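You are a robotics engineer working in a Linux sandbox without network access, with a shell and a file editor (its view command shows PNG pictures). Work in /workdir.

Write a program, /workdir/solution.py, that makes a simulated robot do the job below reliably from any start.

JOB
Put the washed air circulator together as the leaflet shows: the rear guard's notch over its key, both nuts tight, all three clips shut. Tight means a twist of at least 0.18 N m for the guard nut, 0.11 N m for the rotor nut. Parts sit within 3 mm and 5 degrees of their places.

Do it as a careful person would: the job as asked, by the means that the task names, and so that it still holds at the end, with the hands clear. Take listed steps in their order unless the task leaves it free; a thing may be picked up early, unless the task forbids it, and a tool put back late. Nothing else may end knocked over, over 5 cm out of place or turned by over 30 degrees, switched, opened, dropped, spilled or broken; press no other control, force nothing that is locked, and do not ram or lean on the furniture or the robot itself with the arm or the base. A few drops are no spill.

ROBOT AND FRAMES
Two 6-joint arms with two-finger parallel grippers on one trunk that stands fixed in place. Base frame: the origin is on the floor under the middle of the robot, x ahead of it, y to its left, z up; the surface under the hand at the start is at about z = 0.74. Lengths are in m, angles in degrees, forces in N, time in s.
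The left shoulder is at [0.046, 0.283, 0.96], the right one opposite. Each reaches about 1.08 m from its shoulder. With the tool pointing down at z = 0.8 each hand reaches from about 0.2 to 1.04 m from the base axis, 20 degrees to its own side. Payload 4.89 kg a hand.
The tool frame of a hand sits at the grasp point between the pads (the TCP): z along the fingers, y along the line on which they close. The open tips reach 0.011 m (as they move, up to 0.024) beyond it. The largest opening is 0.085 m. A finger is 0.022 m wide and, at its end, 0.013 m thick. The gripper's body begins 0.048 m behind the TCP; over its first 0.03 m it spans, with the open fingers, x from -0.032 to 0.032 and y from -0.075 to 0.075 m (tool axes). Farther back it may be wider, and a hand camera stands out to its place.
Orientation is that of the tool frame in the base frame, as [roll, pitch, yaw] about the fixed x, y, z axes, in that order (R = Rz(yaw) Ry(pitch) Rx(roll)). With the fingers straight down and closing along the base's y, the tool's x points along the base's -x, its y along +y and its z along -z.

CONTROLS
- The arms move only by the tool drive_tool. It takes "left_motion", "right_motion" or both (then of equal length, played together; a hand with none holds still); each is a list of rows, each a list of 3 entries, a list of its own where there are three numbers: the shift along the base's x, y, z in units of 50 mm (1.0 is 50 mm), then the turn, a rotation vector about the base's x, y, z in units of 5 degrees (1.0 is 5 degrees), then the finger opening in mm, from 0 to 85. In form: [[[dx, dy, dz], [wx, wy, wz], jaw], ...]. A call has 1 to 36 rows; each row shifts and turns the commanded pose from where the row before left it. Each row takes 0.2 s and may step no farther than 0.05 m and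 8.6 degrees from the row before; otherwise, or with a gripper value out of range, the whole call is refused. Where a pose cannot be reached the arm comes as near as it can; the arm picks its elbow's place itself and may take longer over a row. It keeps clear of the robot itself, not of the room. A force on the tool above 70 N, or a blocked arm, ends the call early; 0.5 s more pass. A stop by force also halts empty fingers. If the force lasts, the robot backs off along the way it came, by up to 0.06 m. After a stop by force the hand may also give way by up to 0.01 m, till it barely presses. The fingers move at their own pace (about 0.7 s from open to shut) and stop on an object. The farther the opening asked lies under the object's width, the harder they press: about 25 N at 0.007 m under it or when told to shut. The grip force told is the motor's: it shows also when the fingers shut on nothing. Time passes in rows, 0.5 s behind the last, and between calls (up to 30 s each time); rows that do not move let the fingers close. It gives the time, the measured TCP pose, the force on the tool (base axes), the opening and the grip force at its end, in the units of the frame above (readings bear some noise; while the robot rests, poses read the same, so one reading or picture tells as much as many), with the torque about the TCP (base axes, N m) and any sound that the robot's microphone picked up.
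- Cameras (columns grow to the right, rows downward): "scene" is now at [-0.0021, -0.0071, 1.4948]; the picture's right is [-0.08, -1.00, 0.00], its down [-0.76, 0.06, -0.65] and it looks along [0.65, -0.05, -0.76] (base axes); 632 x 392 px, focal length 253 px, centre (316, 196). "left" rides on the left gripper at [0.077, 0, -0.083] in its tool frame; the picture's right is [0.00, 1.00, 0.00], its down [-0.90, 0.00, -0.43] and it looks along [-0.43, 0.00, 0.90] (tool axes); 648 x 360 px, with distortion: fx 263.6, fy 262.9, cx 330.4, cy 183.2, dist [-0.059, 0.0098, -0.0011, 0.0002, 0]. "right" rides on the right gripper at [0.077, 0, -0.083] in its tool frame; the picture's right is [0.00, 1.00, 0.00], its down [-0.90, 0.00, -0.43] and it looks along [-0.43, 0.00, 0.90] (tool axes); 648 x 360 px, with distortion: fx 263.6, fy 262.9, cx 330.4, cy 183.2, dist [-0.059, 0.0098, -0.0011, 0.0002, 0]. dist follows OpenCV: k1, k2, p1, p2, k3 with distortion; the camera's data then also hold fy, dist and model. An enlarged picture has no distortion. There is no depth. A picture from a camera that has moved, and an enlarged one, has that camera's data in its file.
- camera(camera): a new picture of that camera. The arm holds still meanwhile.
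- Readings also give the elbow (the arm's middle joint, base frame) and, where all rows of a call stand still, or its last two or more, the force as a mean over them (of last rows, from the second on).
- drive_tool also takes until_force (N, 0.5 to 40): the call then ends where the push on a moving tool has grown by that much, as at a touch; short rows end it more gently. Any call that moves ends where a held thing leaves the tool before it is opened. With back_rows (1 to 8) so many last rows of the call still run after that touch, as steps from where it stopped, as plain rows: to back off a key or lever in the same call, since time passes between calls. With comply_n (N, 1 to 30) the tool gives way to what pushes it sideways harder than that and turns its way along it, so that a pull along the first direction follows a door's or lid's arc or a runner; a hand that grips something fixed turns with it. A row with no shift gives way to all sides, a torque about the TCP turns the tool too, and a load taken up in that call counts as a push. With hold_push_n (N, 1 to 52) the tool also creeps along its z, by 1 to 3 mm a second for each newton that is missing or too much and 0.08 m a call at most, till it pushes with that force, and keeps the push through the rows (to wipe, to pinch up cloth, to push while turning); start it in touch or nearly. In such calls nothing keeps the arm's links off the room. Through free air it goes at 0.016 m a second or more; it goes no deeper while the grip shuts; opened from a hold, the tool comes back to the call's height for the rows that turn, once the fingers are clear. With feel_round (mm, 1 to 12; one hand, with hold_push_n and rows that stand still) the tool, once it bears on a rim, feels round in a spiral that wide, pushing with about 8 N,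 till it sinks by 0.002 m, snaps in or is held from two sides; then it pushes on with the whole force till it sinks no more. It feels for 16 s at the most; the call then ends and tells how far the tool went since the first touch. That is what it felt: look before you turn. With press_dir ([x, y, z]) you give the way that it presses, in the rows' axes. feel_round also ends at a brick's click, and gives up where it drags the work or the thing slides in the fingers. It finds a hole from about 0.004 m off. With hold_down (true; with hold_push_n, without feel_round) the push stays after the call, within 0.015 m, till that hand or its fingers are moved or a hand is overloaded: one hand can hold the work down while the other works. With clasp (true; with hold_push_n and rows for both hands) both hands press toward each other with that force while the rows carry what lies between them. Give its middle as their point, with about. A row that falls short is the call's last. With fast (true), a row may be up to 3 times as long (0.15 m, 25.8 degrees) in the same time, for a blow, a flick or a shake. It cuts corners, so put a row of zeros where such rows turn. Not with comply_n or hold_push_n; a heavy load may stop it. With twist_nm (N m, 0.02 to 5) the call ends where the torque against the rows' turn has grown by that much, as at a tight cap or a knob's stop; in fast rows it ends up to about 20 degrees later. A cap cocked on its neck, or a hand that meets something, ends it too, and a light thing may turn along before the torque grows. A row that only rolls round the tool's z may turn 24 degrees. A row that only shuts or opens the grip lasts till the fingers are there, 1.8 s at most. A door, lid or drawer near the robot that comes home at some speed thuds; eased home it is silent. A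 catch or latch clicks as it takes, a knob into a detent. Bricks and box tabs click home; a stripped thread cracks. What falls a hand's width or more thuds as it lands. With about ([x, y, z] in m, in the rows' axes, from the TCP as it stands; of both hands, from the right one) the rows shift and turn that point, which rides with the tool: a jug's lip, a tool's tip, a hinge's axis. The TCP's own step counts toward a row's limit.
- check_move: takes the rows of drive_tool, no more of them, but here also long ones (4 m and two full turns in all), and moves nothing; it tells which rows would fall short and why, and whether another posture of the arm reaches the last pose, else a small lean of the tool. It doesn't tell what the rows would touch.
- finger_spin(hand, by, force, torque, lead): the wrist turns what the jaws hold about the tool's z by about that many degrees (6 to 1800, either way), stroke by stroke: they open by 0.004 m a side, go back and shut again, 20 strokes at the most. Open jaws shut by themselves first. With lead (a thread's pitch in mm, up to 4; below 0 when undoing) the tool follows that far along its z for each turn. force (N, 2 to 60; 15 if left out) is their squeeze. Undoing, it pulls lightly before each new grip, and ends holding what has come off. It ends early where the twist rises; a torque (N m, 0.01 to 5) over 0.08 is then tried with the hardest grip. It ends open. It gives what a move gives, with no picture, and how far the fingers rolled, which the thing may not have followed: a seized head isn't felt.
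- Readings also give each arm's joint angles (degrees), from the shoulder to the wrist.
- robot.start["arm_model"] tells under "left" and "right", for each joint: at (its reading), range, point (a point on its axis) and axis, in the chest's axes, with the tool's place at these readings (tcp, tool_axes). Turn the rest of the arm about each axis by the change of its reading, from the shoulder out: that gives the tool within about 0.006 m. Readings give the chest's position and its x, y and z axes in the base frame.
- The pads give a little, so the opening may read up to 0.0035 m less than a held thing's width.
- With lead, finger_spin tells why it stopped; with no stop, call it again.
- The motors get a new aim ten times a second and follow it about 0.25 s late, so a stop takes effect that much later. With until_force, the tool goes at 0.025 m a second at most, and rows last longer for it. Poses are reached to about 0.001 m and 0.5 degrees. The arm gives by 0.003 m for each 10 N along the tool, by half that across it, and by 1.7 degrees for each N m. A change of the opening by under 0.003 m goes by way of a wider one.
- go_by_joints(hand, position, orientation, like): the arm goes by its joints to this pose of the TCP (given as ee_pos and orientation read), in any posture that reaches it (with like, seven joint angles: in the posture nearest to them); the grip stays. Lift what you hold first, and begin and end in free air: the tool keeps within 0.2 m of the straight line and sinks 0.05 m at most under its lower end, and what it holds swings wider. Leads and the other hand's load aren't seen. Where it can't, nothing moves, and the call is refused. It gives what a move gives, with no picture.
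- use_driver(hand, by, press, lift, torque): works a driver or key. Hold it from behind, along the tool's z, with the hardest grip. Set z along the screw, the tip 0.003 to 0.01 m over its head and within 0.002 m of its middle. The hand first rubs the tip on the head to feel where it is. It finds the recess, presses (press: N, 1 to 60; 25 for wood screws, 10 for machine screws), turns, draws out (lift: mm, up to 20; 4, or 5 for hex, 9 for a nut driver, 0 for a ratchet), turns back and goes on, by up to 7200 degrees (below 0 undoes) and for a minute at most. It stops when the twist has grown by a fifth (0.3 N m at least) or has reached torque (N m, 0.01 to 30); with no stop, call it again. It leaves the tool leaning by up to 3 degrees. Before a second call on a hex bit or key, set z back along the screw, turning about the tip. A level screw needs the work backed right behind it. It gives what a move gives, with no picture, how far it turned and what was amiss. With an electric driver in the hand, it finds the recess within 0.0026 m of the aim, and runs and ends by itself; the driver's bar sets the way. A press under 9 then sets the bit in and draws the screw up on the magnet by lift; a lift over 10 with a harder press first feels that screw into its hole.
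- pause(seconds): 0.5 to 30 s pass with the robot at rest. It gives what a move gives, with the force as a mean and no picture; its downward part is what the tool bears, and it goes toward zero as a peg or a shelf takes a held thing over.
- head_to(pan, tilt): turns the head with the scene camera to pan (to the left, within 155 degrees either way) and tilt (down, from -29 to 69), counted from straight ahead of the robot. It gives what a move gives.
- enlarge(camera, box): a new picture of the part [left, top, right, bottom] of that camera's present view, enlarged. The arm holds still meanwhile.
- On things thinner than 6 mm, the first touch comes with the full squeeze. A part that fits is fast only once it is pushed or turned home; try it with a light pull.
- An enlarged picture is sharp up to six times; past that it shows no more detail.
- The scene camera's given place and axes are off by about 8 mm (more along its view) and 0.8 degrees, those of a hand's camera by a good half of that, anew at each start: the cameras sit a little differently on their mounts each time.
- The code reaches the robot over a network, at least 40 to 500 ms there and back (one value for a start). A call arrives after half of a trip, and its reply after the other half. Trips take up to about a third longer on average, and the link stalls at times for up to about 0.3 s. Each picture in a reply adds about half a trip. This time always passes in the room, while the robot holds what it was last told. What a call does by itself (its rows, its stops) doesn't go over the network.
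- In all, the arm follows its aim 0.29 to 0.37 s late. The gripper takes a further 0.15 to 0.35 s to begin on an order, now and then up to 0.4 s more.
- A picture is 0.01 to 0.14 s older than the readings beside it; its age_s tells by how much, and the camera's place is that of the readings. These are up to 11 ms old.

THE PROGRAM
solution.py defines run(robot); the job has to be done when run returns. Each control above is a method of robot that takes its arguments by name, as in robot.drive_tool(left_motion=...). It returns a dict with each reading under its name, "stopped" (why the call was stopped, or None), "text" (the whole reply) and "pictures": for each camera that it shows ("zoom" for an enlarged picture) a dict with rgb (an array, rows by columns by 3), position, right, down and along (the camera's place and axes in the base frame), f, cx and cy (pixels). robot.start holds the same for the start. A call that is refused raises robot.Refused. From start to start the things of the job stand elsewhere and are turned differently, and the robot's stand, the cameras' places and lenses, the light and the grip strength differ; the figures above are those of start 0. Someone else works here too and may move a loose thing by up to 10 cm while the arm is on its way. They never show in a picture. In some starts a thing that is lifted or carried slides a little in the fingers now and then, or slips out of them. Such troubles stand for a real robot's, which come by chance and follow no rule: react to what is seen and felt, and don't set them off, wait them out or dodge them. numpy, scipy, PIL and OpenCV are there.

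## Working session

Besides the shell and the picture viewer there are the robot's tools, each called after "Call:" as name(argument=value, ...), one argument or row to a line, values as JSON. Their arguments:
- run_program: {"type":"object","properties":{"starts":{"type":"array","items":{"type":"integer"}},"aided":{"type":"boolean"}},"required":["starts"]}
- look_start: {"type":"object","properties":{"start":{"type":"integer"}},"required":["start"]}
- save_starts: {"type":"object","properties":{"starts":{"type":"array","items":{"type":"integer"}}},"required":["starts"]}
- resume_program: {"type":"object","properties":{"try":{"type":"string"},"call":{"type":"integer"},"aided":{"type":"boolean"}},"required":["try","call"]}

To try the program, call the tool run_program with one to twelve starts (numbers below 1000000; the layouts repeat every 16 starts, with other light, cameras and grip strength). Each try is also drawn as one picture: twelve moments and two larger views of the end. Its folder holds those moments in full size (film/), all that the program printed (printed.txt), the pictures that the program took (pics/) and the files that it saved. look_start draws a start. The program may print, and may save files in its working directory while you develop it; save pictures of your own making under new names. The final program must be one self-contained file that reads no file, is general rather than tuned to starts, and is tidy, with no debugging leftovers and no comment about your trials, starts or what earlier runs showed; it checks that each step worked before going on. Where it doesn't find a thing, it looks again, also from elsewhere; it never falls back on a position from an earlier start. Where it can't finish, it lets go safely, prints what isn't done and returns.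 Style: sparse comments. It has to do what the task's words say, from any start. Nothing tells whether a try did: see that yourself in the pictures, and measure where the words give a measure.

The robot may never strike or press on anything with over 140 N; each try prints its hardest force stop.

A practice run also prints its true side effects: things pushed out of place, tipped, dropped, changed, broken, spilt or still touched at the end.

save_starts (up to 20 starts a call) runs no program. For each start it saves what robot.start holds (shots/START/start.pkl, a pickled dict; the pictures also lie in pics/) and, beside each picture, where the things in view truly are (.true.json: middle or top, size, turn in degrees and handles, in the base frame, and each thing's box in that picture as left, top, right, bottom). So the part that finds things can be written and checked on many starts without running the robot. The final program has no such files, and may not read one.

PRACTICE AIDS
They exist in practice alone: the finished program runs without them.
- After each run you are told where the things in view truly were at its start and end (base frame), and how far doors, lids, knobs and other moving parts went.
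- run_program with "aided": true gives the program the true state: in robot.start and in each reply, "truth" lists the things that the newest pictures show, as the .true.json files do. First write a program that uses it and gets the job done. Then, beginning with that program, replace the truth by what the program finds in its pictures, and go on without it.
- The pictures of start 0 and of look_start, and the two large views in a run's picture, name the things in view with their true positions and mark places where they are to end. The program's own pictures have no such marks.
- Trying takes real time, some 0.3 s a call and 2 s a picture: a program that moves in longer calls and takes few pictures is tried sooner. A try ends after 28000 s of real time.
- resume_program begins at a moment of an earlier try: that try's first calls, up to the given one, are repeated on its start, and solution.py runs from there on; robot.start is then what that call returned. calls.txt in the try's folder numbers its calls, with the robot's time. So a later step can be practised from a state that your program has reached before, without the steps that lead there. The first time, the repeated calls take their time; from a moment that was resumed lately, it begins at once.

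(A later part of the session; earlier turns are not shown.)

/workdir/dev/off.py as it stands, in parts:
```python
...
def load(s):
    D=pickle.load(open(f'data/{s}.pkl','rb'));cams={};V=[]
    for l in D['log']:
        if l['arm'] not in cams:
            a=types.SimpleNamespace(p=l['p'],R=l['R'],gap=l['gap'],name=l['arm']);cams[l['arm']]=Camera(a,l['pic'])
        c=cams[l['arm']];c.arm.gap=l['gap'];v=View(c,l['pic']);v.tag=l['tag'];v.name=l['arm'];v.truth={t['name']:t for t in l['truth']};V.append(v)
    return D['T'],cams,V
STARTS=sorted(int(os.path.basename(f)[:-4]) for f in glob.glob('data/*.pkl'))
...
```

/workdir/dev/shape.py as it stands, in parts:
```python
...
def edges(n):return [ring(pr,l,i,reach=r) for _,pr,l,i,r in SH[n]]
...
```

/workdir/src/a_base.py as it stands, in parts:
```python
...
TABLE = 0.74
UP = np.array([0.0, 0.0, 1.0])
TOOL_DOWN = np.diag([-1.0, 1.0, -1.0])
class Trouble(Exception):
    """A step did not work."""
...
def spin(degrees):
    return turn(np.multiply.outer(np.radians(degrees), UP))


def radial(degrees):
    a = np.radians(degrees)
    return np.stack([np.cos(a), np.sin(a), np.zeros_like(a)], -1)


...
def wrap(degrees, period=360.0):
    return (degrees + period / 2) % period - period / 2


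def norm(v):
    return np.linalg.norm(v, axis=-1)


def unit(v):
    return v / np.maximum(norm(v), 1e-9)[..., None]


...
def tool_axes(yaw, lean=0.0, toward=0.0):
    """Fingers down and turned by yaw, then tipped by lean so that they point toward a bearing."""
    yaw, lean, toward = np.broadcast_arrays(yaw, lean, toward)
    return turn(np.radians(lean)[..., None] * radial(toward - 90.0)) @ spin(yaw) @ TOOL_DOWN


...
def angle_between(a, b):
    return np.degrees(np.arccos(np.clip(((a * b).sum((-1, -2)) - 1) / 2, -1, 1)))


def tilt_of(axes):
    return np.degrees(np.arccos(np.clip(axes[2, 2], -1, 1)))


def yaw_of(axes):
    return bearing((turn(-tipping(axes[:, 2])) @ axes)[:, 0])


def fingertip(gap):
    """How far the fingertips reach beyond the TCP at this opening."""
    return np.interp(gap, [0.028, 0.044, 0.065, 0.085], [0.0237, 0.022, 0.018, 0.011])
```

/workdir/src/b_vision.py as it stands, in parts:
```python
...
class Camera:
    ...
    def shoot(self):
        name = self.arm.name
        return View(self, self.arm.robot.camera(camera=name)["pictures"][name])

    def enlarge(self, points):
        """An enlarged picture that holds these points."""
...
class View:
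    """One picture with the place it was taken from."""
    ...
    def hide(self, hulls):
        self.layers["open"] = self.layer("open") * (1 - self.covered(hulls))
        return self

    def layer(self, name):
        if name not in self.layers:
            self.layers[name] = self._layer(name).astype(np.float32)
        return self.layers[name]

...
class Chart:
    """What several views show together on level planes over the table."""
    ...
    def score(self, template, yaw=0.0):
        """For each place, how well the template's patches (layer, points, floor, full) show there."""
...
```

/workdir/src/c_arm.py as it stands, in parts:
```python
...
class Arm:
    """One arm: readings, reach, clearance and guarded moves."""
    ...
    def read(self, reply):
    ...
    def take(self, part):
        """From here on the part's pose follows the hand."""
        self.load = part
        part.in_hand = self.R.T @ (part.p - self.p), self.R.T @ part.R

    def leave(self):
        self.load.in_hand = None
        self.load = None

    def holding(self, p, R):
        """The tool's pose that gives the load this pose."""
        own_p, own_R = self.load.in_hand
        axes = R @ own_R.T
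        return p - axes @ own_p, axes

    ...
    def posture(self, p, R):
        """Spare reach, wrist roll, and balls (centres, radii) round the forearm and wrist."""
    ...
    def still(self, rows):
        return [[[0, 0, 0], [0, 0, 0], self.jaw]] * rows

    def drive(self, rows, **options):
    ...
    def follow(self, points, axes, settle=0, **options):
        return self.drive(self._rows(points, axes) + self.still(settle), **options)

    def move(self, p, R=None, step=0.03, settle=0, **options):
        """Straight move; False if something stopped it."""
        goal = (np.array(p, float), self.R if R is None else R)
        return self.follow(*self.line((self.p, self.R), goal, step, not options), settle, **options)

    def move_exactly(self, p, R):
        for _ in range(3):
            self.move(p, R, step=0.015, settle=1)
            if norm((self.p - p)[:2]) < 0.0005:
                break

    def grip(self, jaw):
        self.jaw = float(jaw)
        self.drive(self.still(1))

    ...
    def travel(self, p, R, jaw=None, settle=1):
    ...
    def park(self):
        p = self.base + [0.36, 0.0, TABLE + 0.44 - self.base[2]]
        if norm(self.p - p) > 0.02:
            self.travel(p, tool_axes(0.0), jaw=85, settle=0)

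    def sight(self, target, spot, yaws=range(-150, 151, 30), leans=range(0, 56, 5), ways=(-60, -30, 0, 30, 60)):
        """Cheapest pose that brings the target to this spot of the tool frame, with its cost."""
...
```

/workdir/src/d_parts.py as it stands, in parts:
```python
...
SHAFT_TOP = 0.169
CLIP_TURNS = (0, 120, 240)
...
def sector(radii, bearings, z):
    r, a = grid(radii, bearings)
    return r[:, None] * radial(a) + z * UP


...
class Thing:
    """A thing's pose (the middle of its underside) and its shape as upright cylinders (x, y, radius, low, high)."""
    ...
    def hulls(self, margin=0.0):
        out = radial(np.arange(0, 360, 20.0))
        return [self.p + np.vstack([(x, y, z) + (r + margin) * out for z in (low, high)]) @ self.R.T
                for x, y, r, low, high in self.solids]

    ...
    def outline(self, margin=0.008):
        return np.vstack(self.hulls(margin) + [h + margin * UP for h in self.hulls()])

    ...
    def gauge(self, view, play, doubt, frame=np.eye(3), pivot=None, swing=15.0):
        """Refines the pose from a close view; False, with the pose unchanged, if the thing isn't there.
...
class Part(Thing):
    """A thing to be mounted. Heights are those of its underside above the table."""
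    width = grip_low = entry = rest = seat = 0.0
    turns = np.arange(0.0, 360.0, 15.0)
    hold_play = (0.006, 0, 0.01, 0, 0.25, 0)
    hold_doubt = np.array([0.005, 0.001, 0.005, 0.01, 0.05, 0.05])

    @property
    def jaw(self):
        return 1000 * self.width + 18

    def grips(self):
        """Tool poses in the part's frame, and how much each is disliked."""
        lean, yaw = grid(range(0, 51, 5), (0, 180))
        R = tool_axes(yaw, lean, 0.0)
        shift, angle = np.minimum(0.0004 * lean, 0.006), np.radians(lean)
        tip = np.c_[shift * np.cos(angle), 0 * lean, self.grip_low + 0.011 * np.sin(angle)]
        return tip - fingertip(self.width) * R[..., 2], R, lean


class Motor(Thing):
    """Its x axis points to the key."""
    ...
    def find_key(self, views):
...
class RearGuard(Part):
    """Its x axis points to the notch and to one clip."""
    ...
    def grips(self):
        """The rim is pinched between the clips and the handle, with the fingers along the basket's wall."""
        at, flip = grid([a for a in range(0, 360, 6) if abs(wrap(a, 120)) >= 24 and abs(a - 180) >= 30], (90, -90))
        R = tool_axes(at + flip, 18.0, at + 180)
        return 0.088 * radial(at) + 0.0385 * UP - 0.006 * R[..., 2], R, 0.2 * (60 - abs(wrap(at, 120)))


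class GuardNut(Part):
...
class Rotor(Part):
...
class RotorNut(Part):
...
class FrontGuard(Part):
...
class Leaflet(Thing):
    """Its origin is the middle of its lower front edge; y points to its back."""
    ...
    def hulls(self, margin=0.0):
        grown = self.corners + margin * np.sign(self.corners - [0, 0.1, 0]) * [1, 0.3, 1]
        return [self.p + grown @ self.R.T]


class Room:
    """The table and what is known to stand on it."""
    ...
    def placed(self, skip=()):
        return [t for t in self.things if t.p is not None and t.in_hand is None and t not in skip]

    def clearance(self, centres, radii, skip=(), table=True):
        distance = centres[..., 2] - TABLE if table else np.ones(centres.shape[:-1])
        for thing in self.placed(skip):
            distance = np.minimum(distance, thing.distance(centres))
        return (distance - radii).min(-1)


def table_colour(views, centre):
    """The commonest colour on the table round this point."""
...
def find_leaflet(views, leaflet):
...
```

```bash
cd /workdir && cat > src/e_job.py <<'E'
# ---------------------------------------------------------------- the job

STATIONS = [(0.48, 0.25, 1.25, 0), (0.64, 0.16, 1.25, 10), (0.74, 0.3, 1.22, 10)]
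AROUND = [dict(yaws=[0]), dict(yaws=[-100]), dict(yaws=[-30], leans=range(25, 56, 5), ways=[-60, -45, -30]),
          dict(yaws=[30], leans=range(25, 56, 5), ways=[60, 45, 30]), dict(yaws=[100])]
TABLE_PLAY = (0.015, 0.015, 0, 0, 0, 0)
FAN_PLAY = (0.004, 0.004, 0.012, 0, 0, 0)
STAND_OFF = 0.07
HOVER = 0.197


class Job:
    def __init__(self, robot):
        self.robot, self.room = robot, Room()
        self.arms = [Arm(robot, name, self.room) for name in ("left", "right")]
        self.arm = self.arms[0]
        self.motor, self.leaflet = Motor(), Leaflet()
        self.parts = [RearGuard(), GuardNut(), Rotor(), RotorNut(), FrontGuard()]
        self.rear, self.guard_nut, self.rotor, self.rotor_nut, self.front = self.parts
        self.room.things = [self.motor, self.leaflet, *self.parts]
        self.fan = [self.motor]

    def use(self, arm):
        for other in self.arms:
            if other is not arm:
                other.park()
        self.arm = arm
        return arm

    # ------------------------------------------------------------ finding and measuring

    def survey(self):
        views = []
        for arm in self.arms:
            arm.park()
        for x, y, z, lean in STATIONS:
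            for arm in self.arms:
                arm.travel([x, y * arm.side, z], tool_axes(0.0, lean, 0.0))
                views.append(arm.camera.shoot())
        return views

    def candidates(self, thing, views, count=3):
        hidden = [hull for other in self.room.placed([thing]) for hull in other.hulls(0.003)]
        chart = Chart(views, hidden)
        peaks = chart.peaks(chart.score(thing.template), count, max(0.04, thing.radius))
        return [p for score, p in peaks if score > 0.08]

    def get_bearings(self):
        """Finds everything on the table and corrects both cameras' mounts."""
        views = [View(arm.camera, arm.camera.first) for arm in self.arms]
        for arm in self.arms:
            arm.move([*arm.p[:2], max(arm.p[2], TABLE + 0.42)])
        for attempt in range(3):
            views = views[:2 * (attempt == 0)] + self.survey()
            if self.find_motor(views) and all(self.calibrate(arm) for arm in self.arms):
                break
        else:
            raise Trouble("the motor was not found")
        for view in views:
            view.layers.clear()
        find_leaflet(views, self.leaflet)
        self.sketch(views)
        for part in self.parts:
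            if part.p is None or not self.inspect(part):
                self.find(part, views)

    def find_motor(self, views):
        own = [[view for view in views if view.camera is arm.camera] for arm in self.arms]
        for arm, seen in zip(self.arms, own):
            arm.camera.grey = np.median([view.rgb for view in seen], (0, 1, 2)).astype(np.float32)
        places = self.candidates(self.motor, views, 1)
        if not places:
            return False
        self.motor.p = places[0]
        for arm, seen in zip(self.arms, own):
            arm.camera.grey = table_colour(seen, self.motor.p)
        for view in views:
            view.layers.clear()
        return find_leaflet(views, self.leaflet)

    def sketch(self, views):
        """Takes the likeliest place for each part, the plainest to see first."""
        for part in (self.front, self.rotor, self.rear, self.guard_nut, self.rotor_nut):
            part.p = next(iter(self.candidates(part, views, 1)), None)

    def circle(self, arm, target, depth):
        """Takes the arm's camera round a point, and stops at each place."""
        self.use(arm)
        for options in AROUND:
            cost, p, R = arm.sight(target, np.array([0.0, 0.0, depth]), **options)
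            if np.isfinite(cost):
                arm.travel(p, R, jaw=85)
                yield arm.camera

    def calibrate(self, arm):
        motor = self.motor
        views = [camera.enlarge(motor.outline(0.012)) for camera in self.circle(arm, motor.p + 0.125 * UP, 0.12)]
        if len(views) < 3:
            return False
        p, _, shares, fix = fit(views, motor.edges[:2], motor.p, motor.R, reach=0.016, calibrate=True)
        if shares.min() < 0.5:
            return False
        arm.camera.fix = fix
        motor.p = fit(views, motor.edges, p, motor.R, reach=0.002)[0]
        return motor.find_key(views)

    def at_fan(self, thing):
        return thing is not self.motor and thing.p[2] > TABLE + 0.08

    def glance(self, thing, swing=15.0):
        """Measures a thing from where the hand is."""
        view = self.arm.camera.enlarge(thing.outline(0.016))
        if self.at_fan(thing):
            return thing.gauge(view, FAN_PLAY, LOOSE, swing=swing)
        return thing.gauge(view, TABLE_PLAY, ON_TABLE, swing=swing)

    def watcher(self, target, spot):
        """The arm that sees this point best, with the cost and its pose."""
        choices = [(arm, *arm.sight(target, spot)) for arm in self.arms]
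        return min(choices, key=lambda choice: choice[1] + 10 * (choice[0] is not self.arm))

    def inspect(self, thing):
        arm, cost, p, R = self.watcher(thing.p + thing.height / 2 * UP, thing.spot)
        if not np.isfinite(cost):
            return False
        self.use(arm).travel(p, R, jaw=85)
        return self.glance(thing, 180.0)

    def outlooks(self, near):
        """Sets of pictures: from over a place, from round it, then of the whole table."""
        if near is not None:
            arm, cost, p, R = self.watcher(near, np.array([0.0, 0.0, 0.3]))
            if np.isfinite(cost):
                self.use(arm).travel(p, R, jaw=85)
                yield [arm.camera.shoot()]
            yield [camera.shoot() for camera in self.circle(arm, near, 0.25)]
        yield self.survey()

    def find(self, thing, views=None):
        near = None if thing.p is None else np.append(thing.p[:2], TABLE)
        for views in itertools.chain([views], self.outlooks(near)):
            thing.p = None
            for p in self.candidates(thing, views) if views else ():
                thing.p, thing.R = p, np.eye(3)
                if self.inspect(thing):
                    return
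            thing.p = None
        raise Trouble(f"the {thing.name} was not found")

    def shift_fan(self, mark, p, R):
        """Moves the rest of the fan as this piece of it has moved from (p, R)."""
        change = spin(wrap(mark.yaw - yaw_of(R)) if mark is self.rear else 0.0)
        for thing in self.fan:
            if thing is not mark:
                thing.p = np.append((mark.p + change @ (thing.p - p))[:2], thing.p[2])
                thing.R = change @ thing.R

    def gauge_fan(self, load=()):
        mark = next(t for t in (self.front, self.rear, self.motor) if t in self.fan)
        p, R = mark.p, mark.R
        view = self.arm.camera.enlarge(mark.outline(0.016)).hide(load)
        if not mark.gauge(view, TABLE_PLAY, ON_TABLE):
            raise Trouble("the fan is not where it was")
        self.shift_fan(mark, p, R)

    def check_fan(self):
        """Measures the fan past the side of the load."""
        arm = self.arm
        middle, aside = arm.load.in_hand[0][1], 1.5 * arm.load.radius + 0.05
        spots = [np.array([0.0, y, 0.19]) for y in (middle - aside, middle + aside) if abs(y) < 0.21]
        cost, p, R = min((arm.sight(self.motor.p + 0.13 * UP, spot) for spot in spots), key=lambda c: c[0])
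        if not np.isfinite(cost):
            raise Trouble("no view of the fan")
        arm.travel(p, R)
        self.gauge_fan(arm.load.hulls(0.004))

    def check_hold(self):
        """Measures how the load sits in the fingers."""
        arm, part = self.arm, self.arm.load
        if arm.gap < part.width - 0.004:
            raise Trouble(f"the {part.name} has left the fingers")
        closing = unit(arm.R[:, 1] * [1, 1, 0])
        frame = np.c_[np.cross(closing, UP), closing, UP]
        pinch = arm.p + (fingertip(arm.gap) - 0.008) * arm.R[:, 2]
        if part.gauge(arm.camera.enlarge(part.outline()), part.hold_play, part.hold_doubt, frame, pinch):
            arm.take(part)

    # ------------------------------------------------------------ handling

    def grip_poses(self, part, p, R):
        """Tool poses for each of the part's grips (rows) at each turn that it allows (columns)."""
        own_p, own_R, _ = part.grips()
        axes = R @ spin(part.turns)
        return p + np.einsum("tij,gj->gti", axes, own_p), axes[None] @ own_R[:, None]

    def grip_cost(self, arm, part, p, R, touching):
        gap = part.jaw / 1000
        cost = arm.cost(p, R, gap=gap, touching=touching, with_load=False)
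        return cost + 0.3 * arm.cost(p - STAND_OFF * R[..., 2], R, gap=gap, touching=touching, with_load=False)

    def seat_pose(self, part, height):
        return self.motor.p + height * UP, self.motor.R if part is self.rear else np.eye(3)

    def plan_grip(self, part, upright):
        """The arm and the grip that suit both picking the part up and setting it on the fan."""
        touching = [part, *self.fan]
        choices = []
        for arm in self.arms:
            cost = self.grip_cost(arm, part, *self.grip_poses(part, part.p, part.R),
                                  touching if self.at_fan(part) else [part])
            there = self.grip_cost(arm, part, *self.grip_poses(part, *self.seat_pose(part, part.rest)), touching)
            dislike = part.grips()[2]
            cost = cost + (there.min(1) + np.where(upright & (dislike > 0), np.inf, dislike))[:, None]
            choices.append((cost.min() + 5 * (arm is not self.arm), arm, np.unravel_index(cost.argmin(), cost.shape)))
        cost, arm, index = min(choices, key=lambda choice: choice[0])
        if not np.isfinite(cost):
            raise Trouble(f"the {part.name} is out of reach")
        return arm, index

    def approach(self, part, upright=False):
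        """Brings the open fingers round the part, after a look from just above it."""
        for _ in range(3):
            arm, index = self.plan_grip(part, upright)
            planned, R = (pose[index] for pose in self.grip_poses(part, part.p, part.R))
            self.use(arm).travel(planned - STAND_OFF * R[:, 2], R, jaw=part.jaw)
            if not self.glance(part):
                raise Trouble(f"the {part.name} is not where it was")
            p, R = (pose[index] for pose in self.grip_poses(part, part.p, np.eye(3) if upright else part.R))
            if upright:
                R = spin(yaw_of(arm.R @ TOOL_DOWN)) @ TOOL_DOWN
            if norm(p - planned) < 0.004:
                break
        arm.move(p - 0.045 * R[:, 2], R)
        arm.move(p, R, step=0.004, until_force=3)
        if norm(arm.p - p) > 0.003:
            raise Trouble(f"the fingers met something at the {part.name}")
        return arm

    def pick(self, part):
        arm = self.approach(part)
        arm.grip(0)
        if abs(arm.gap - part.width) > 0.004:
            raise Trouble(f"the fingers did not close on the {part.name}")
        rise = max(0.03, TABLE + HOVER - part.p[2]) if self.at_fan(part) else 0.03
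        part.home = part.home if self.at_fan(part) else part.p
        arm.take(part)
        if not arm.move(arm.p + rise * UP, step=0.012, settle=1):
            raise Trouble(f"the {part.name} did not lift")
        self.check_hold()

    def retreat(self):
        arm = self.arm
        arm.move(arm.p - STAND_OFF * arm.R[:, 2], step=0.02)

    def let_go(self):
        arm = self.arm
        jaw = arm.load.jaw
        arm.leave()
        arm.grip(jaw)
        self.retreat()

    def easiest_turn(self, p, touching):
        """The level pose of the load at p that suits the arm best."""
        arm, part = self.arm, self.arm.load
        axes = spin(part.yaw + np.arange(0.0, 360.0, 15.0))
        poses = arm.holding(p, axes)
        cost = self.grip_cost(arm, part, *poses, touching) + 0.03 * angle_between(poses[1], arm.R)
        return axes[cost.argmin()]

    def lower(self, part, R):
        """Lowers the load onto the fan; True once it rests where it should."""
        arm = self.arm

        def pose(height):
            return arm.holding(self.motor.p + height * UP, R)

        def seated():
            return part.p[2] - TABLE < part.rest + 0.002 and tilt_of(part.R) < 3

        arm.travel(*pose(HOVER))
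        self.check_hold()
        arm.move_exactly(*pose(max(part.entry, SHAFT_TOP) + 0.008))
        if part.entry < SHAFT_TOP:
            if not arm.move(*pose(part.entry + 0.008), step=0.004, until_force=3):
                return False
            self.check_hold()
        arm.move_exactly(*pose(part.entry + 0.004))
        if part is self.rear:
            arm.move(*pose(part.rest), step=0.002, until_force=2)
            self.check_hold()
            return seated()
        arm.move(*pose(part.rest - 0.002), step=0.002, until_force=3)
        if not seated():
            arm.drive(arm.still(3), hold_push_n=6, feel_round=3, press_dir=[0, 0, -1])
            arm.move(arm.p - (part.p[2] - TABLE - part.rest + 0.002) * UP, step=0.002, until_force=3)
        return seated()

    def place(self, part):
        arm = self.arm
        for _ in range(4):
            self.check_fan()
            R = self.motor.R if part is self.rear else self.easiest_turn(self.motor.p + part.rest * UP, self.fan)
            if self.lower(part, R):
                self.let_go()
                return
            arm.move(arm.p + (TABLE + HOVER - part.p[2]) * UP, step=0.008)
            self.check_hold()
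        raise Trouble(f"the {part.name} does not go on")

    def sits(self, part):
        """Whether the part is seen at its place on the fan."""
        p, R = self.seat_pose(part, part.rest)
        if not self.glance(part) and not self.inspect(part):
            raise Trouble(f"the {part.name} is not seen on the fan")
        off = part.p - p
        turned = abs(wrap(part.yaw - yaw_of(R))) if part is self.rear else 0.0
        return norm(off[:2]) < 0.003 and off[2] < 0.0025 and tilt_of(part.R) < 4 and turned < 3

    def put_back(self):
        """Sets the load down where it was picked up."""
        arm, part = self.arm, self.arm.load
        R = self.easiest_turn(part.home, [part])
        arm.travel(*arm.holding(part.home + 0.03 * UP, R))
        arm.move(*arm.holding(part.home - 0.002 * UP, R), step=0.003, until_force=3)
        self.let_go()

    def recover(self, part):
        """Empties the hand, then finds the fan and the part again."""
        arm = self.arm
        if arm.load:
            arm.drive(arm.still(4))
            if arm.gap > part.width - 0.004:
                self.put_back()
            else:
                self.let_go()
        else:
            arm.grip(max(arm.jaw, part.jaw))
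            self.retreat()
        self.find(part)

    def mount(self, part):
        for _ in range(6):
            try:
                self.pick(part)
                self.place(part)
                if self.sits(part):
                    self.fan.append(part)
                    return
            except Trouble as trouble:
                print(f"{trouble}; looking again")
                self.recover(part)
        raise Trouble(f"the {part.name} is not on")

    def tighten(self, nut):
        for _ in range(8):
            arm = self.approach(nut, upright=True)
            arm.read(self.robot.finger_spin(hand=arm.name, by=900, lead=nut.pitch, torque=nut.twist))
            tight = "rose to the torque" in (arm.stopped or "")
            arm.jaw = nut.jaw
            self.retreat()
            if tight and self.glance(nut) and nut.p[2] - TABLE < nut.seat + 0.002:
                return
        raise Trouble(f"the {nut.name} is not tight")

    # ------------------------------------------------------------ clips

    def clip_path(self, angle, lean, flip, openings):
        """Tool poses that swing the clip at this angle of the rear guard up about its hinge."""
        way = self.rear.yaw + angle
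        R, out, a = tool_axes(way + flip, lean, way), radial(way), np.radians(openings)[:, None]
        tip = self.rear.p + 0.102 * out + 0.0315 * UP + 0.019 * (out * np.cos(a) + UP * np.sin(a))
        return tip - fingertip(0.016) * R[:, 2], np.tile(R, (len(a), 1, 1))

    def clip_open(self, angle):
        lever = self.rear.p + sector((0.109, 0.112, 0.115), angle + np.arange(-2.0, 3.0), 0.038) @ self.rear.R.T
        return self.arm.camera.enlarge(self.rear.outline()).seen("dark", lever)

    def shut_clip(self, angle):
        swing = np.arange(0.0, 89.0, 8.0)
        choices = []
        for arm, lean, flip in itertools.product(self.arms, (0, 5, 10, 15, 20), (0, 180)):
            p, R = self.clip_path(angle, lean, flip, swing)
            cost = self.grip_cost(arm, self.rear, p, R, self.fan).max() + 2 * lean + 5 * (arm is not self.arm)
            choices.append((cost, arm, lean, flip))
        cost, arm, lean, flip = min(choices, key=lambda choice: choice[0])
        if not np.isfinite(cost):
            raise Trouble("a clip is out of reach")
        p, R = self.clip_path(angle, lean, flip, swing)
        self.use(arm).travel(p[0] - STAND_OFF * R[0, :, 2], R[0], jaw=32)
        self.gauge_fan()
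        p, R = self.clip_path(angle, lean, flip, swing)
        arm.move(p[0] - 0.03 * R[0, :, 2], R[0])
        clicked = False
        if arm.move(p[0], R[0], step=0.003, until_force=3):
            arm.grip(14)
            arm.follow(p[1:], R[1:], settle=2)
            clicked = "click" in arm.heard
            arm.grip(32)
        self.retreat()
        self.clip_open(angle)
        return clicked

    def shut_clips(self):
        for angle in CLIP_TURNS:
            if not any(self.shut_clip(angle) for _ in range(3)):
                raise Trouble("a clip is not shut")

    # ------------------------------------------------------------ the whole

    def steps(self):
        return [("finding the parts", self.get_bearings),
                ("rear guard on", lambda: self.mount(self.rear)),
                ("guard nut on", lambda: self.mount(self.guard_nut)),
                ("guard nut tight", lambda: self.tighten(self.guard_nut)),
                ("rotor on", lambda: self.mount(self.rotor)),
                ("rotor nut on", lambda: self.mount(self.rotor_nut)),
                ("rotor nut tight", lambda: self.tighten(self.rotor_nut)),
                ("front guard on", lambda: self.mount(self.front)),
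                ("clips shut", self.shut_clips)]

    def stand_clear(self):
        try:
            if self.arm.load:
                self.put_back()
            for arm in self.arms:
                arm.park()
        except (Trouble, self.robot.Refused) as trouble:
            print(f"The arms could not be parked: {trouble}")


def run(robot):
    job = Job(robot)
    steps = job.steps()
    try:
        while steps:
            steps[0][1]()
            steps.pop(0)
        print("The air circulator is assembled.")
    except (Trouble, robot.Refused) as trouble:
        print(f"Stopped: {trouble}. Not done: {', '.join(name for name, _ in steps)}.")
    job.stand_clear()
E
python3 - <<'E'
def sub(f,a,b,n=1):
    s=open(f).read();assert a in s,(f,a);open(f,'w').write(s.replace(a,b,n))
sub('/workdir/src/d_parts.py','''    turns = np.arange(0.0, 360.0, 15.0)
''','''    home = None
    turns = np.arange(0.0, 360.0, 15.0)
''')
E
cat > dev/plan.py <<'E'
import json
exec(open('dev/off.py').read());exec(open('src/e_job.py').read())
NM={'motor':'circulator motor','rear guard':'rear wire guard','front guard':'front wire guard'}
def truth(s):
    T={}
    for k in (s,s+16):
        if k in STARTS:T=pickle.load(open(f'data/{k}.pkl','rb'))['T']
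    for f in glob.glob(f'shots/{s}/pics/*.true.json'):
        d=json.load(open(f));d=d if isinstance(d,list) else d.get('things',d)
        for t in d:T[t['name']]=t
    T.setdefault('leaflet',dict(centre=[1.14,.13],yaw=-90));T.setdefault('rotor nut',dict(centre=[.928,.21],yaw=0))
    return T
def setup(s):
    T=truth(s);st=pickle.load(open(f'shots/{s}/start.pkl','rb'));job=Job(types.SimpleNamespace(start=st))
    for t in job.room.things:
        d=T[NM.get(t.name,t.name)];t.p=np.array([*d['centre'][:2],TABLE]);t.R=spin(d['yaw']-(0 if t.name in('leaflet','rotor') else 90))
        if t is job.rear:t.p=t.p+.0095*t.R[:,0]
        if t is job.leaflet:t.p=t.p-.0965*t.R[:,1]
    return job
if __name__=='__main__':
  for s in range(16):
    job=setup(s);out=[];t0=time.time()
    for part in job.parts:
        try:
            arm,ix=job.plan_grip(part,False);job.arm=arm
            p,R=(a[ix] for a in job.grip_poses(part,part.p,part.R))
            out.append(f'{arm.name[0]} L{tilt_of(-R):.0f} sp{arm.posture(p,R)[0]*1e3:.0f} cl{arm.clearance(p,R,gap=part.jaw/1e3,touching=[part])*1e3:.0f}')
        except Trouble as e:out.append('FAIL')
        part.p,part.R=job.seat_pose(part,part.seat);job.fan.append(part)
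        if 'nut' in part.name:
            try:out[-1]+=' '+job.plan_grip(part,True)[0].name[0]
            except Trouble:out[-1]+=' NOSPIN'
    for a in CLIP_TURNS:
        c=[]
        for arm,lean,flip in itertools.product(job.arms,(0,5,10,15,20),(0,180)):
            p,R=job.clip_path(a,lean,flip,np.arange(0,89,8.));c.append((job.grip_cost(arm,job.rear,p,R,job.fan).max()+2*lean,arm.name[0],lean))
        c=min(c);out.append(f'{c[1]}{c[2]}:{c[0]:.0f}')
    print(s,*out,f'{time.time()-t0:.1f}s',sep=' | ')
E
python3 dev/plan.py
```

```text
0 | l L18 sp70 cl48 | r L5 sp38 cl27 r | l L20 sp32 cl20 | r L0 sp86 cl33 r | r L25 sp41 cl40 | l0:1 | r0:1 | r0:0 | 3.3s
1 | l L18 sp161 cl30 | l L10 sp45 cl24 l | r L5 sp40 cl48 | r L10 sp29 cl43 l | l L0 sp75 cl46 | l0:1 | l0:0 | l0:2 | 3.6s
2 | l L18 sp366 cl48 | l L10 sp34 cl42 l | r L10 sp29 cl56 | r L5 sp36 cl25 l | r L5 sp223 cl56 | r0:1 | l10:32 | l0:1 | 3.4s
3 | l L18 sp133 cl48 | l L15 sp28 cl49 l | r L15 sp41 cl55 | r L10 sp34 cl31 r | r L0 sp242 cl56 | l0:0 | l0:1 | r0:1 | 3.2s
4 | l L18 sp69 cl48 | l L30 sp423 cl19 l | r L20 sp64 cl42 | l L20 sp34 cl12 l | l L0 sp81 cl56 | l0:0 | l0:1 | l0:2 | 2.6s
5 | l L18 sp186 cl48 | r L5 sp273 cl20 r | r L15 sp28 cl34 | r L0 sp146 cl55 r | r L20 sp37 cl20 | r0:0 | r0:2 | r0:3 | 2.6s
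6 | r L18 sp294 cl48 | r L0 sp123 cl40 r | FAIL | r L10 sp30 cl15 r | r L30 sp27 cl27 | r0:2 | l20:81 | l0:1 | 2.4s
7 | l L18 sp118 cl48 | l L5 sp33 cl22 l | r L10 sp47 cl56 | l L25 sp36 cl9 l | l L5 sp42 cl56 | l0:2 | l0:2 | l0:0 | 2.4s
8 | l L18 sp57 cl40 | l L0 sp83 cl39 l | r L25 sp104 cl31 | l L40 sp42 cl9 l | l L10 sp44 cl54 | l0:1 | l0:12 | l0:2 | 2.4s
9 | l L18 sp351 cl48 | l L0 sp28 cl20 l | r L15 sp45 cl55 | l L0 sp114 cl33 l | l L0 sp80 cl56 | l0:1 | l0:1 | l0:2 | 2.4s
10 | l L18 sp319 cl48 | r L0 sp303 cl57 r | r L25 sp13 cl25 | r L0 sp220 cl20 r | r L35 sp36 cl47 | l0:4 | r0:0 | r0:2 | 2.5s
11 | l L18 sp192 cl48 | l L5 sp38 cl36 l | r L15 sp39 cl55 | l L20 sp15 cl22 l | l L0 sp50 cl56 | r0:2 | l0:1 | l0:1 | 2.5s
12 | l L18 sp337 cl48 | l L0 sp113 cl28 l | r L15 sp37 cl55 | l L20 sp152 cl26 l | l L0 sp109 cl36 | l0:2 | r0:0 | l0:1 | 2.6s
13 | l L18 sp74 cl38 | r L0 sp267 cl57 r | r L25 sp30 cl21 | r L10 sp185 cl25 r | r L30 sp34 cl40 | l0:1 | r0:1 | r0:0 | 2.8s
14 | l L18 sp70 cl48 | r L0 sp192 cl30 r | FAIL | r L0 sp262 cl55 r | r L35 sp13 cl10 | r0:2 | r0:0 | r0:1 | 2.6s
15 | l L18 sp64 cl48 | FAIL l | r L10 sp57 cl51 | l L45 sp54 cl29 l | l L5 sp49 cl56 | l0:6 | l0:0 | l5:19 | 2.8s
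```

```bash
cd /workdir && cat > dev/spy.py <<'E'


# ======== development spy
import pickle as _pk, time as _tm, traceback as _tb, base64 as _b64
_LOG=open('log.txt','w');_S=dict(n=0,clock=0,T={},k=0)
_NM={'motor':'circulator motor','rear guard':'rear wire guard','front guard':'front wire guard'}
np.set_printoptions(precision=1,suppress=True,linewidth=200)
def _log(*a):print(f"{_S['n']:4d} {_S['clock']:6.1f}",*a,file=_LOG,flush=True)
class _Robot:
    def __init__(s,r):
        s._r=r;s.start=r.start;s.Refused=r.Refused
    def __getattr__(s,name):
        f=getattr(s._r,name)
        def g(**k):
            _S['n']+=1;r=f(**k);_S['clock']=r.get('clock',_S['clock'])
            if name in('camera','enlarge'):_S['T']={t['name']:t for t in r.get('truth',[])}
            if r.get('stopped') or r.get('heard') or name=='finger_spin' or 'feel_round' in k:
                h=k.get('hand') or ('left' if 'left_motion' in k else 'right')
                _log('     >',name,{a:b for a,b in k.items() if 'motion' not in a},str(r.get('stopped'))[:110],{a:b for a,b in r.items() if not a.startswith(('left','right','chest','head','text','pict','truth','clock','stopped'))},'z',r[h+'_ee_pos'][2],'gap',r[h+'_finger_gap'],'F',r[h+'_force'])
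            return r
        return g
def _vs(t):
    d=_S['T'].get(_NM.get(t.name,t.name))
    if not d or t.p is None:return ''
    c=t.p+t.R@np.array([-.0095*(t.name=='rear guard'),0,{'motor':.0845,'rear guard':.021}.get(t.name,t.height/2)])
    e=(c-d['centre'])*1e3
    if t.name=='rotor':e=e[2:]
    y=f" dyaw {wrap(t.yaw-d['yaw']+90):.1f}" if t.name in('motor','rear guard') else ''
    return f"| err {e} truetilt {d.get('tilt')}{y}"
_fit=fit
def fit(*a,**k):
    r=_fit(*a,**k);_S['sh']=r[2];return r
_gauge=Thing.gauge
def _g(self,view,*a,**k):
    p0,R0=self.p,self.R;t0=_tm.process_time();ok=_gauge(self,view,*a,**k)
    _log('   gauge',self.name,'HELD' if self.in_hand else '','ok' if ok else 'FAIL',(_S['sh']*100).astype(int),'p',(self.p-[0,0,TABLE])*1e3,'moved',(self.p-p0)*1e3,f'tilt {tilt_of(self.R):.1f}',_vs(self),f'{_tm.process_time()-t0:.1f}s')
    _pk.dump(dict(n=_S['n'],name=self.name,p0=p0,R0=R0,p=self.p,R=self.R,a=a,k=k,ok=ok,fix=view.camera.fix,grey=view.camera.grey,held=bool(self.in_hand),T=_S['T'],
        view={k:v for k,v in view.__dict__.items() if k not in('camera','layers','rgb')},open=np.packbits(view.layer('open')>.5)),open('gauges.pkl','ab'))
    return ok
Thing.gauge=_g
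def _wrap(name):
    f=getattr(Job,name)
    def g(self,*a,**k):
        _log(name,*[getattr(x,'name',x) for x in a if isinstance(x,(Thing,Arm,int,float,bool))])
        try:r=f(self,*a,**k)
        except Trouble as e:
            if not getattr(e,'seen',0):_log('!! TROUBLE',e);e.seen=1
            raise
        if name=='plan_grip':
            R=self.grip_poses(a[0],a[0].p,a[0].R)[1][r[1]];_log('   ->',r[0].name,f'lean {tilt_of(-R):.0f}',tuple(int(i) for i in r[1]))
        elif name=='calibrate':_log('   ->',r,a[0].camera.fix*1e3,_vs(self.motor))
        elif name=='candidates':_log('   ->',[p[:2]*1e3 for p in r])
        elif isinstance(r,(bool,np.bool_)):_log('   ->',name,r)
        return r
    setattr(Job,name,g)
for _n in _WRAP:_wrap(_n)
def _state(job):
    return dict(things=[{k:v for k,v in t.__dict__.items()} for t in job.room.things],fan=[job.room.things.index(t) for t in job.fan],
        cams=[{k:(v if k!='first' else dict(v,rgb=None)) for k,v in a.camera.__dict__.items() if k!='arm'} for a in job.arms],arm=job.arms.index(job.arm),jaws=[a.jaw for a in job.arms],
        model=job.robot.start['arm_model'],n=_S['n'])
_steps=Job.steps
def _st(job):
    S=_steps(job);first=0
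    if _RESUME:
        D=_pk.loads(_b64.b64decode(_RESUME));first=D['i'];_S['n']=D['n']
        for t,d in zip(job.room.things,D['things']):t.__dict__.update(d)
        job.fan=[job.room.things[i] for i in D['fan']];job.arm=job.arms[D['arm']]
        for a,d,j in zip(job.arms,D['cams'],D['jaws']):a.camera.__dict__.update(d);a.camera.first['rgb']=np.zeros((360,648,3),np.uint8);a.jaw=j
    def mk(i,n,f):
        def g():
            _log('=====',i,n)
            if i:
                job.arm.drive(job.arm.still(1));_pk.dump(dict(_state(job),i=i),open(f'state{i}.pkl','wb'))
            f()
        return n,g
    return [mk(i,n,f) for i,(n,f) in enumerate(S)][first:_LAST]
Job.steps=_st
_run=run
def run(robot):
    r=_Robot(robot)
    if _RESUME:
        D=_pk.loads(_b64.b64decode(_RESUME));r.start=dict(robot.start,arm_model=D['model'],pictures={n:dict(c['first'],rgb=np.zeros((360,648,3),np.uint8)) for n,c in zip(('left','right'),D['cams'])})
    try:_run(r)
    except Exception:
        _log(_tb.format_exc());print(_tb.format_exc()[-600:])
    _log('END')
E
cat > build.py <<'E'
import sys,glob,base64,re,pickle
src='\n\n'.join(open(f).read().rstrip('\n')+'\n' for f in sorted(glob.glob('src/[a-z]_*.py')))
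if len(sys.argv)>1:
    res=None;last=None
    for a in sys.argv[2:]:
        if a.endswith('.pkl'):res=base64.b64encode(open(a,'rb').read()).decode();print('resume call',pickle.load(open(a,'rb'))['n'])
        else:last=int(a)
    names=[n for n in re.findall(r'    def (\w+)\(self',src[src.index('class Job'):]) if n not in('__init__','use','at_fan','watcher','grip_poses','grip_cost','seat_pose','steps','clip_path','glance','circle','outlooks','shift_fan','retreat','easiest_turn','gauge_fan','check_hold') and not n.startswith('_')]
    src+=f'\n_RESUME={res!r};_LAST={last};_WRAP={names!r}\n'+open('dev/spy.py').read()
open('solution.py','w').write(src)
compile(src,'solution.py','exec')
E
python3 build.py spy; wc -l solution.py
```

```text
1456 solution.py
```

Call:
run_program(
  starts=[0,1,5,9],
  aided=true,
)

```text
start 0: the program ran to its end; ended at 145 s after 76 calls; force stops 0; side effects: none; picture: runs/018_start0/film.png
truly, at the start (base frame, m): circulator motor middle [0.736, -0.174, 0.824], turned -160.0 degrees; rear wire guard middle [0.466, -0.124, 0.761], turned -14.0 degrees; rotor middle [0.948, 0.027, 0.754], turned 51.0 degrees; front wire guard middle [1.011, -0.184, 0.769], turned 89.0 degrees; guard nut middle [0.807, 0.096, 0.748], turned -70.0 degrees; rotor nut middle [0.786, 0.001, 0.751], turned 145.0 degrees; leaflet middle [0.795, 0.26, 0.873], turned 0.0 degrees; lower guard clip middle [0.437, -0.237, 0.777], turned to -0.0 degrees (shut 90.0, open 0.0); right guard clip middle [0.567, -0.104, 0.777], turned to -0.0 degrees (shut 90.0, open 0.0); left guard clip middle [0.386, -0.058, 0.777], turned to -0.0 degrees (shut 90.0, open 0.0)
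truly, at the end (base frame, m): circulator motor middle [0.736, -0.174, 0.824], turned -160.0 degrees; rear wire guard middle [0.466, -0.124, 0.761], turned -14.0 degrees; rotor middle [0.948, 0.027, 0.754], turned 51.0 degrees; front wire guard middle [1.011, -0.184, 0.769], turned 89.0 degrees; guard nut middle [0.807, 0.096, 0.748], turned -70.0 degrees; rotor nut middle [0.786, 0.001, 0.751], turned 145.0 degrees; lower guard clip middle [0.437, -0.237, 0.777], turned to -0.0 degrees (shut 90.0, open 0.0)
truly, parts that move: lower guard clip turns from 90 (shut) to 0 (open) degrees: -0 at the start, -0 to -0 on the way, -0 at the end; right guard clip turns from 90 (shut) to 0 (open) degrees: -0 at the start, -0 to -0 on the way, -0 at the end; left guard clip turns from 90 (shut) to 0 (open) degrees: -0 at the start, -0 to -0 on the way, -0 at the end
Stopped: the motor was not found. Not done: finding the parts, rear guard on, guard nut on, guard nut tight, rotor on, rotor nut on, rotor nut tight, front guard on, clips shut.

start 1: the program ran to its end; ended at 184 s after 101 calls; force stops 0; side effects: none; picture: runs/018_start1/film.png
truly, at the start (base frame, m): circulator motor middle [0.746, 0.141, 0.824], turned 127.0 degrees; rear wire guard middle [0.898, 0.36, 0.761], turned -93.0 degrees; rotor middle [0.929, -0.164, 0.754], turned -90.0 degrees; front wire guard middle [0.73, -0.098, 0.769], turned -17.0 degrees; guard nut middle [0.914, 0.08, 0.748], turned 2.0 degrees; rotor nut middle [0.926, -0.061, 0.751], turned -78.0 degrees; lower guard clip middle [0.781, 0.366, 0.777], turned to -0.0 degrees (shut 90.0, open 0.0)
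truly, at the end (base frame, m): circulator motor middle [0.746, 0.141, 0.824], turned 127.0 degrees; rear wire guard middle [0.898, 0.36, 0.761], turned -93.0 degrees; rotor middle [0.929, -0.164, 0.754], turned -90.0 degrees; front wire guard middle [0.73, -0.098, 0.769], turned -17.0 degrees; guard nut middle [0.914, 0.08, 0.748], turned 2.0 degrees; rotor nut middle [0.926, -0.061, 0.751], turned -78.0 degrees
truly, parts that move: lower guard clip turns from 90 (shut) to 0 (open) degrees: -0 at the start, -0 to -0 on the way, -0 at the end; right guard clip turns from 90 (shut) to 0 (open) degrees: -0 at the start, -0 to -0 on the way, -0 at the end; left guard clip turns from 90 (shut) to 0 (open) degrees: -0 at the start, -0 to -0 on the way, -0 at the end
the rear guard is not where it was; looking again
the rear guard is not where it was; looking again
the rear guard is not where it was; looking again
the rear guard is not where it was; looking again
the rear guard is not where it was; looking again
the rear guard is not where it was; looking again
Stopped: the rear guard is not on. Not done: rear guard on, guard nut on, guard nut tight, rotor on, rotor nut on, rotor nut tight, front guard on, clips shut.

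start 5: the program ran to its end; ended at 161 s after 76 calls; force stops 0; side effects: none; picture: runs/018_start5/film.png
truly, at the start (base frame, m): circulator motor middle [0.804, -0.256, 0.824], turned -99.0 degrees; rear wire guard middle [0.52, -0.171, 0.761], turned -4.0 degrees; rotor middle [0.945, -0.054, 0.754], turned 79.0 degrees; front wire guard middle [1.008, -0.251, 0.769], turned -91.0 degrees; guard nut middle [0.676, -0.174, 0.748], turned -77.0 degrees; rotor nut middle [0.744, -0.045, 0.751], turned 4.0 degrees; lower guard clip middle [0.512, -0.288, 0.777], turned to -0.0 degrees (shut 90.0, open 0.0); right guard clip middle [0.616, -0.134, 0.777], turned to -0.0 degrees (shut 90.0, open 0.0); left guard clip middle [0.43, -0.121, 0.777], turned to -0.0 degrees (shut 90.0, open 0.0); leaflet middle [0.916, 0.156, 0.873], turned 1.0 degrees
truly, at the end (base frame, m): circulator motor middle [0.804, -0.256, 0.824], turned -99.0 degrees; rear wire guard middle [0.52, -0.171, 0.761], turned -4.0 degrees; rotor middle [0.945, -0.054, 0.754], turned 79.0 degrees; front wire guard middle [1.008, -0.251, 0.769], turned -91.0 degrees; guard nut middle [0.676, -0.174, 0.748], turned -77.0 degrees; rotor nut middle [0.744, -0.045, 0.751], turned 4.0 degrees; lower guard clip middle [0.512, -0.288, 0.777], turned to -0.0 degrees (shut 90.0, open 0.0)
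truly, parts that move: lower guard clip turns from 90 (shut) to 0 (open) degrees: -0 at the start, -0 to -0 on the way, -0 at the end; right guard clip turns from 90 (shut) to 0 (open) degrees: -0 at the start, -0 to -0 on the way, -0 at the end; left guard clip turns from 90 (shut) to 0 (open) degrees: -0 at the start, -0 to -0 on the way, -0 at the end
Stopped: the motor was not found. Not done: finding the parts, rear guard on, guard nut on, guard nut tight, rotor on, rotor nut on, rotor nut tight, front guard on, clips shut.

start 9: the program ran to its end; ended at 314 s after 170 calls; force stops 0; side effects: none; picture: runs/018_start9/film.png
truly, at the start (base frame, m): circulator motor middle [0.761, 0.176, 0.824], turned 119.0 degrees; rear wire guard middle [0.764, 0.517, 0.761], turned -106.0 degrees; rotor middle [0.957, -0.137, 0.754], turned -164.0 degrees; front wire guard middle [0.739, -0.077, 0.769], turned -101.0 degrees; guard nut middle [0.929, 0.198, 0.748], turned -57.0 degrees; rotor nut middle [0.868, 0.337, 0.751], turned 116.0 degrees; right guard clip middle [0.78, 0.415, 0.777], turned to -0.0 degrees (shut 90.0, open 0.0); lower guard clip middle [0.652, 0.55, 0.777], turned to -0.0 degrees (shut 90.0, open 0.0); left guard clip middle [0.833, 0.594, 0.777], turned to -0.0 degrees (shut 90.0, open 0.0)
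truly, at the end (base frame, m): circulator motor middle [0.761, 0.176, 0.824], turned 119.0 degrees; rear wire guard middle [0.749, 0.516, 0.761], turned 131.0 degrees; rotor middle [0.957, -0.137, 0.754], turned -164.0 degrees; front wire guard middle [0.739, -0.077, 0.769], turned -101.0 degrees; guard nut middle [0.929, 0.198, 0.748], turned -57.0 degrees; rotor nut middle [0.868, 0.337, 0.751], turned 116.0 degrees
truly, parts that move: right guard clip turns from 90 (shut) to 0 (open) degrees: -0 at the start, -0 to -0 on the way, -0 at the end; lower guard clip turns from 90 (shut) to 0 (open) degrees: -0 at the start, -0 to -0 on the way, -0 at the end; left guard clip turns from 90 (shut) to 0 (open) degrees: -0 at the start, -0 to -0 on the way, -0 at the end
the rear guard does not go on; looking again
the rear guard is not where it was; looking again
the rear guard is not where it was; looking again
the fingers met something at the rear guard; looking again
the rear guard is not where it was; looking again
the rear guard is not where it was; looking again
Stopped: the rear guard is not on. Not done: rear guard on, guard nut on, guard nut tight, rotor on, rotor nut on, rotor nut tight, front guard on, clips shut.
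```

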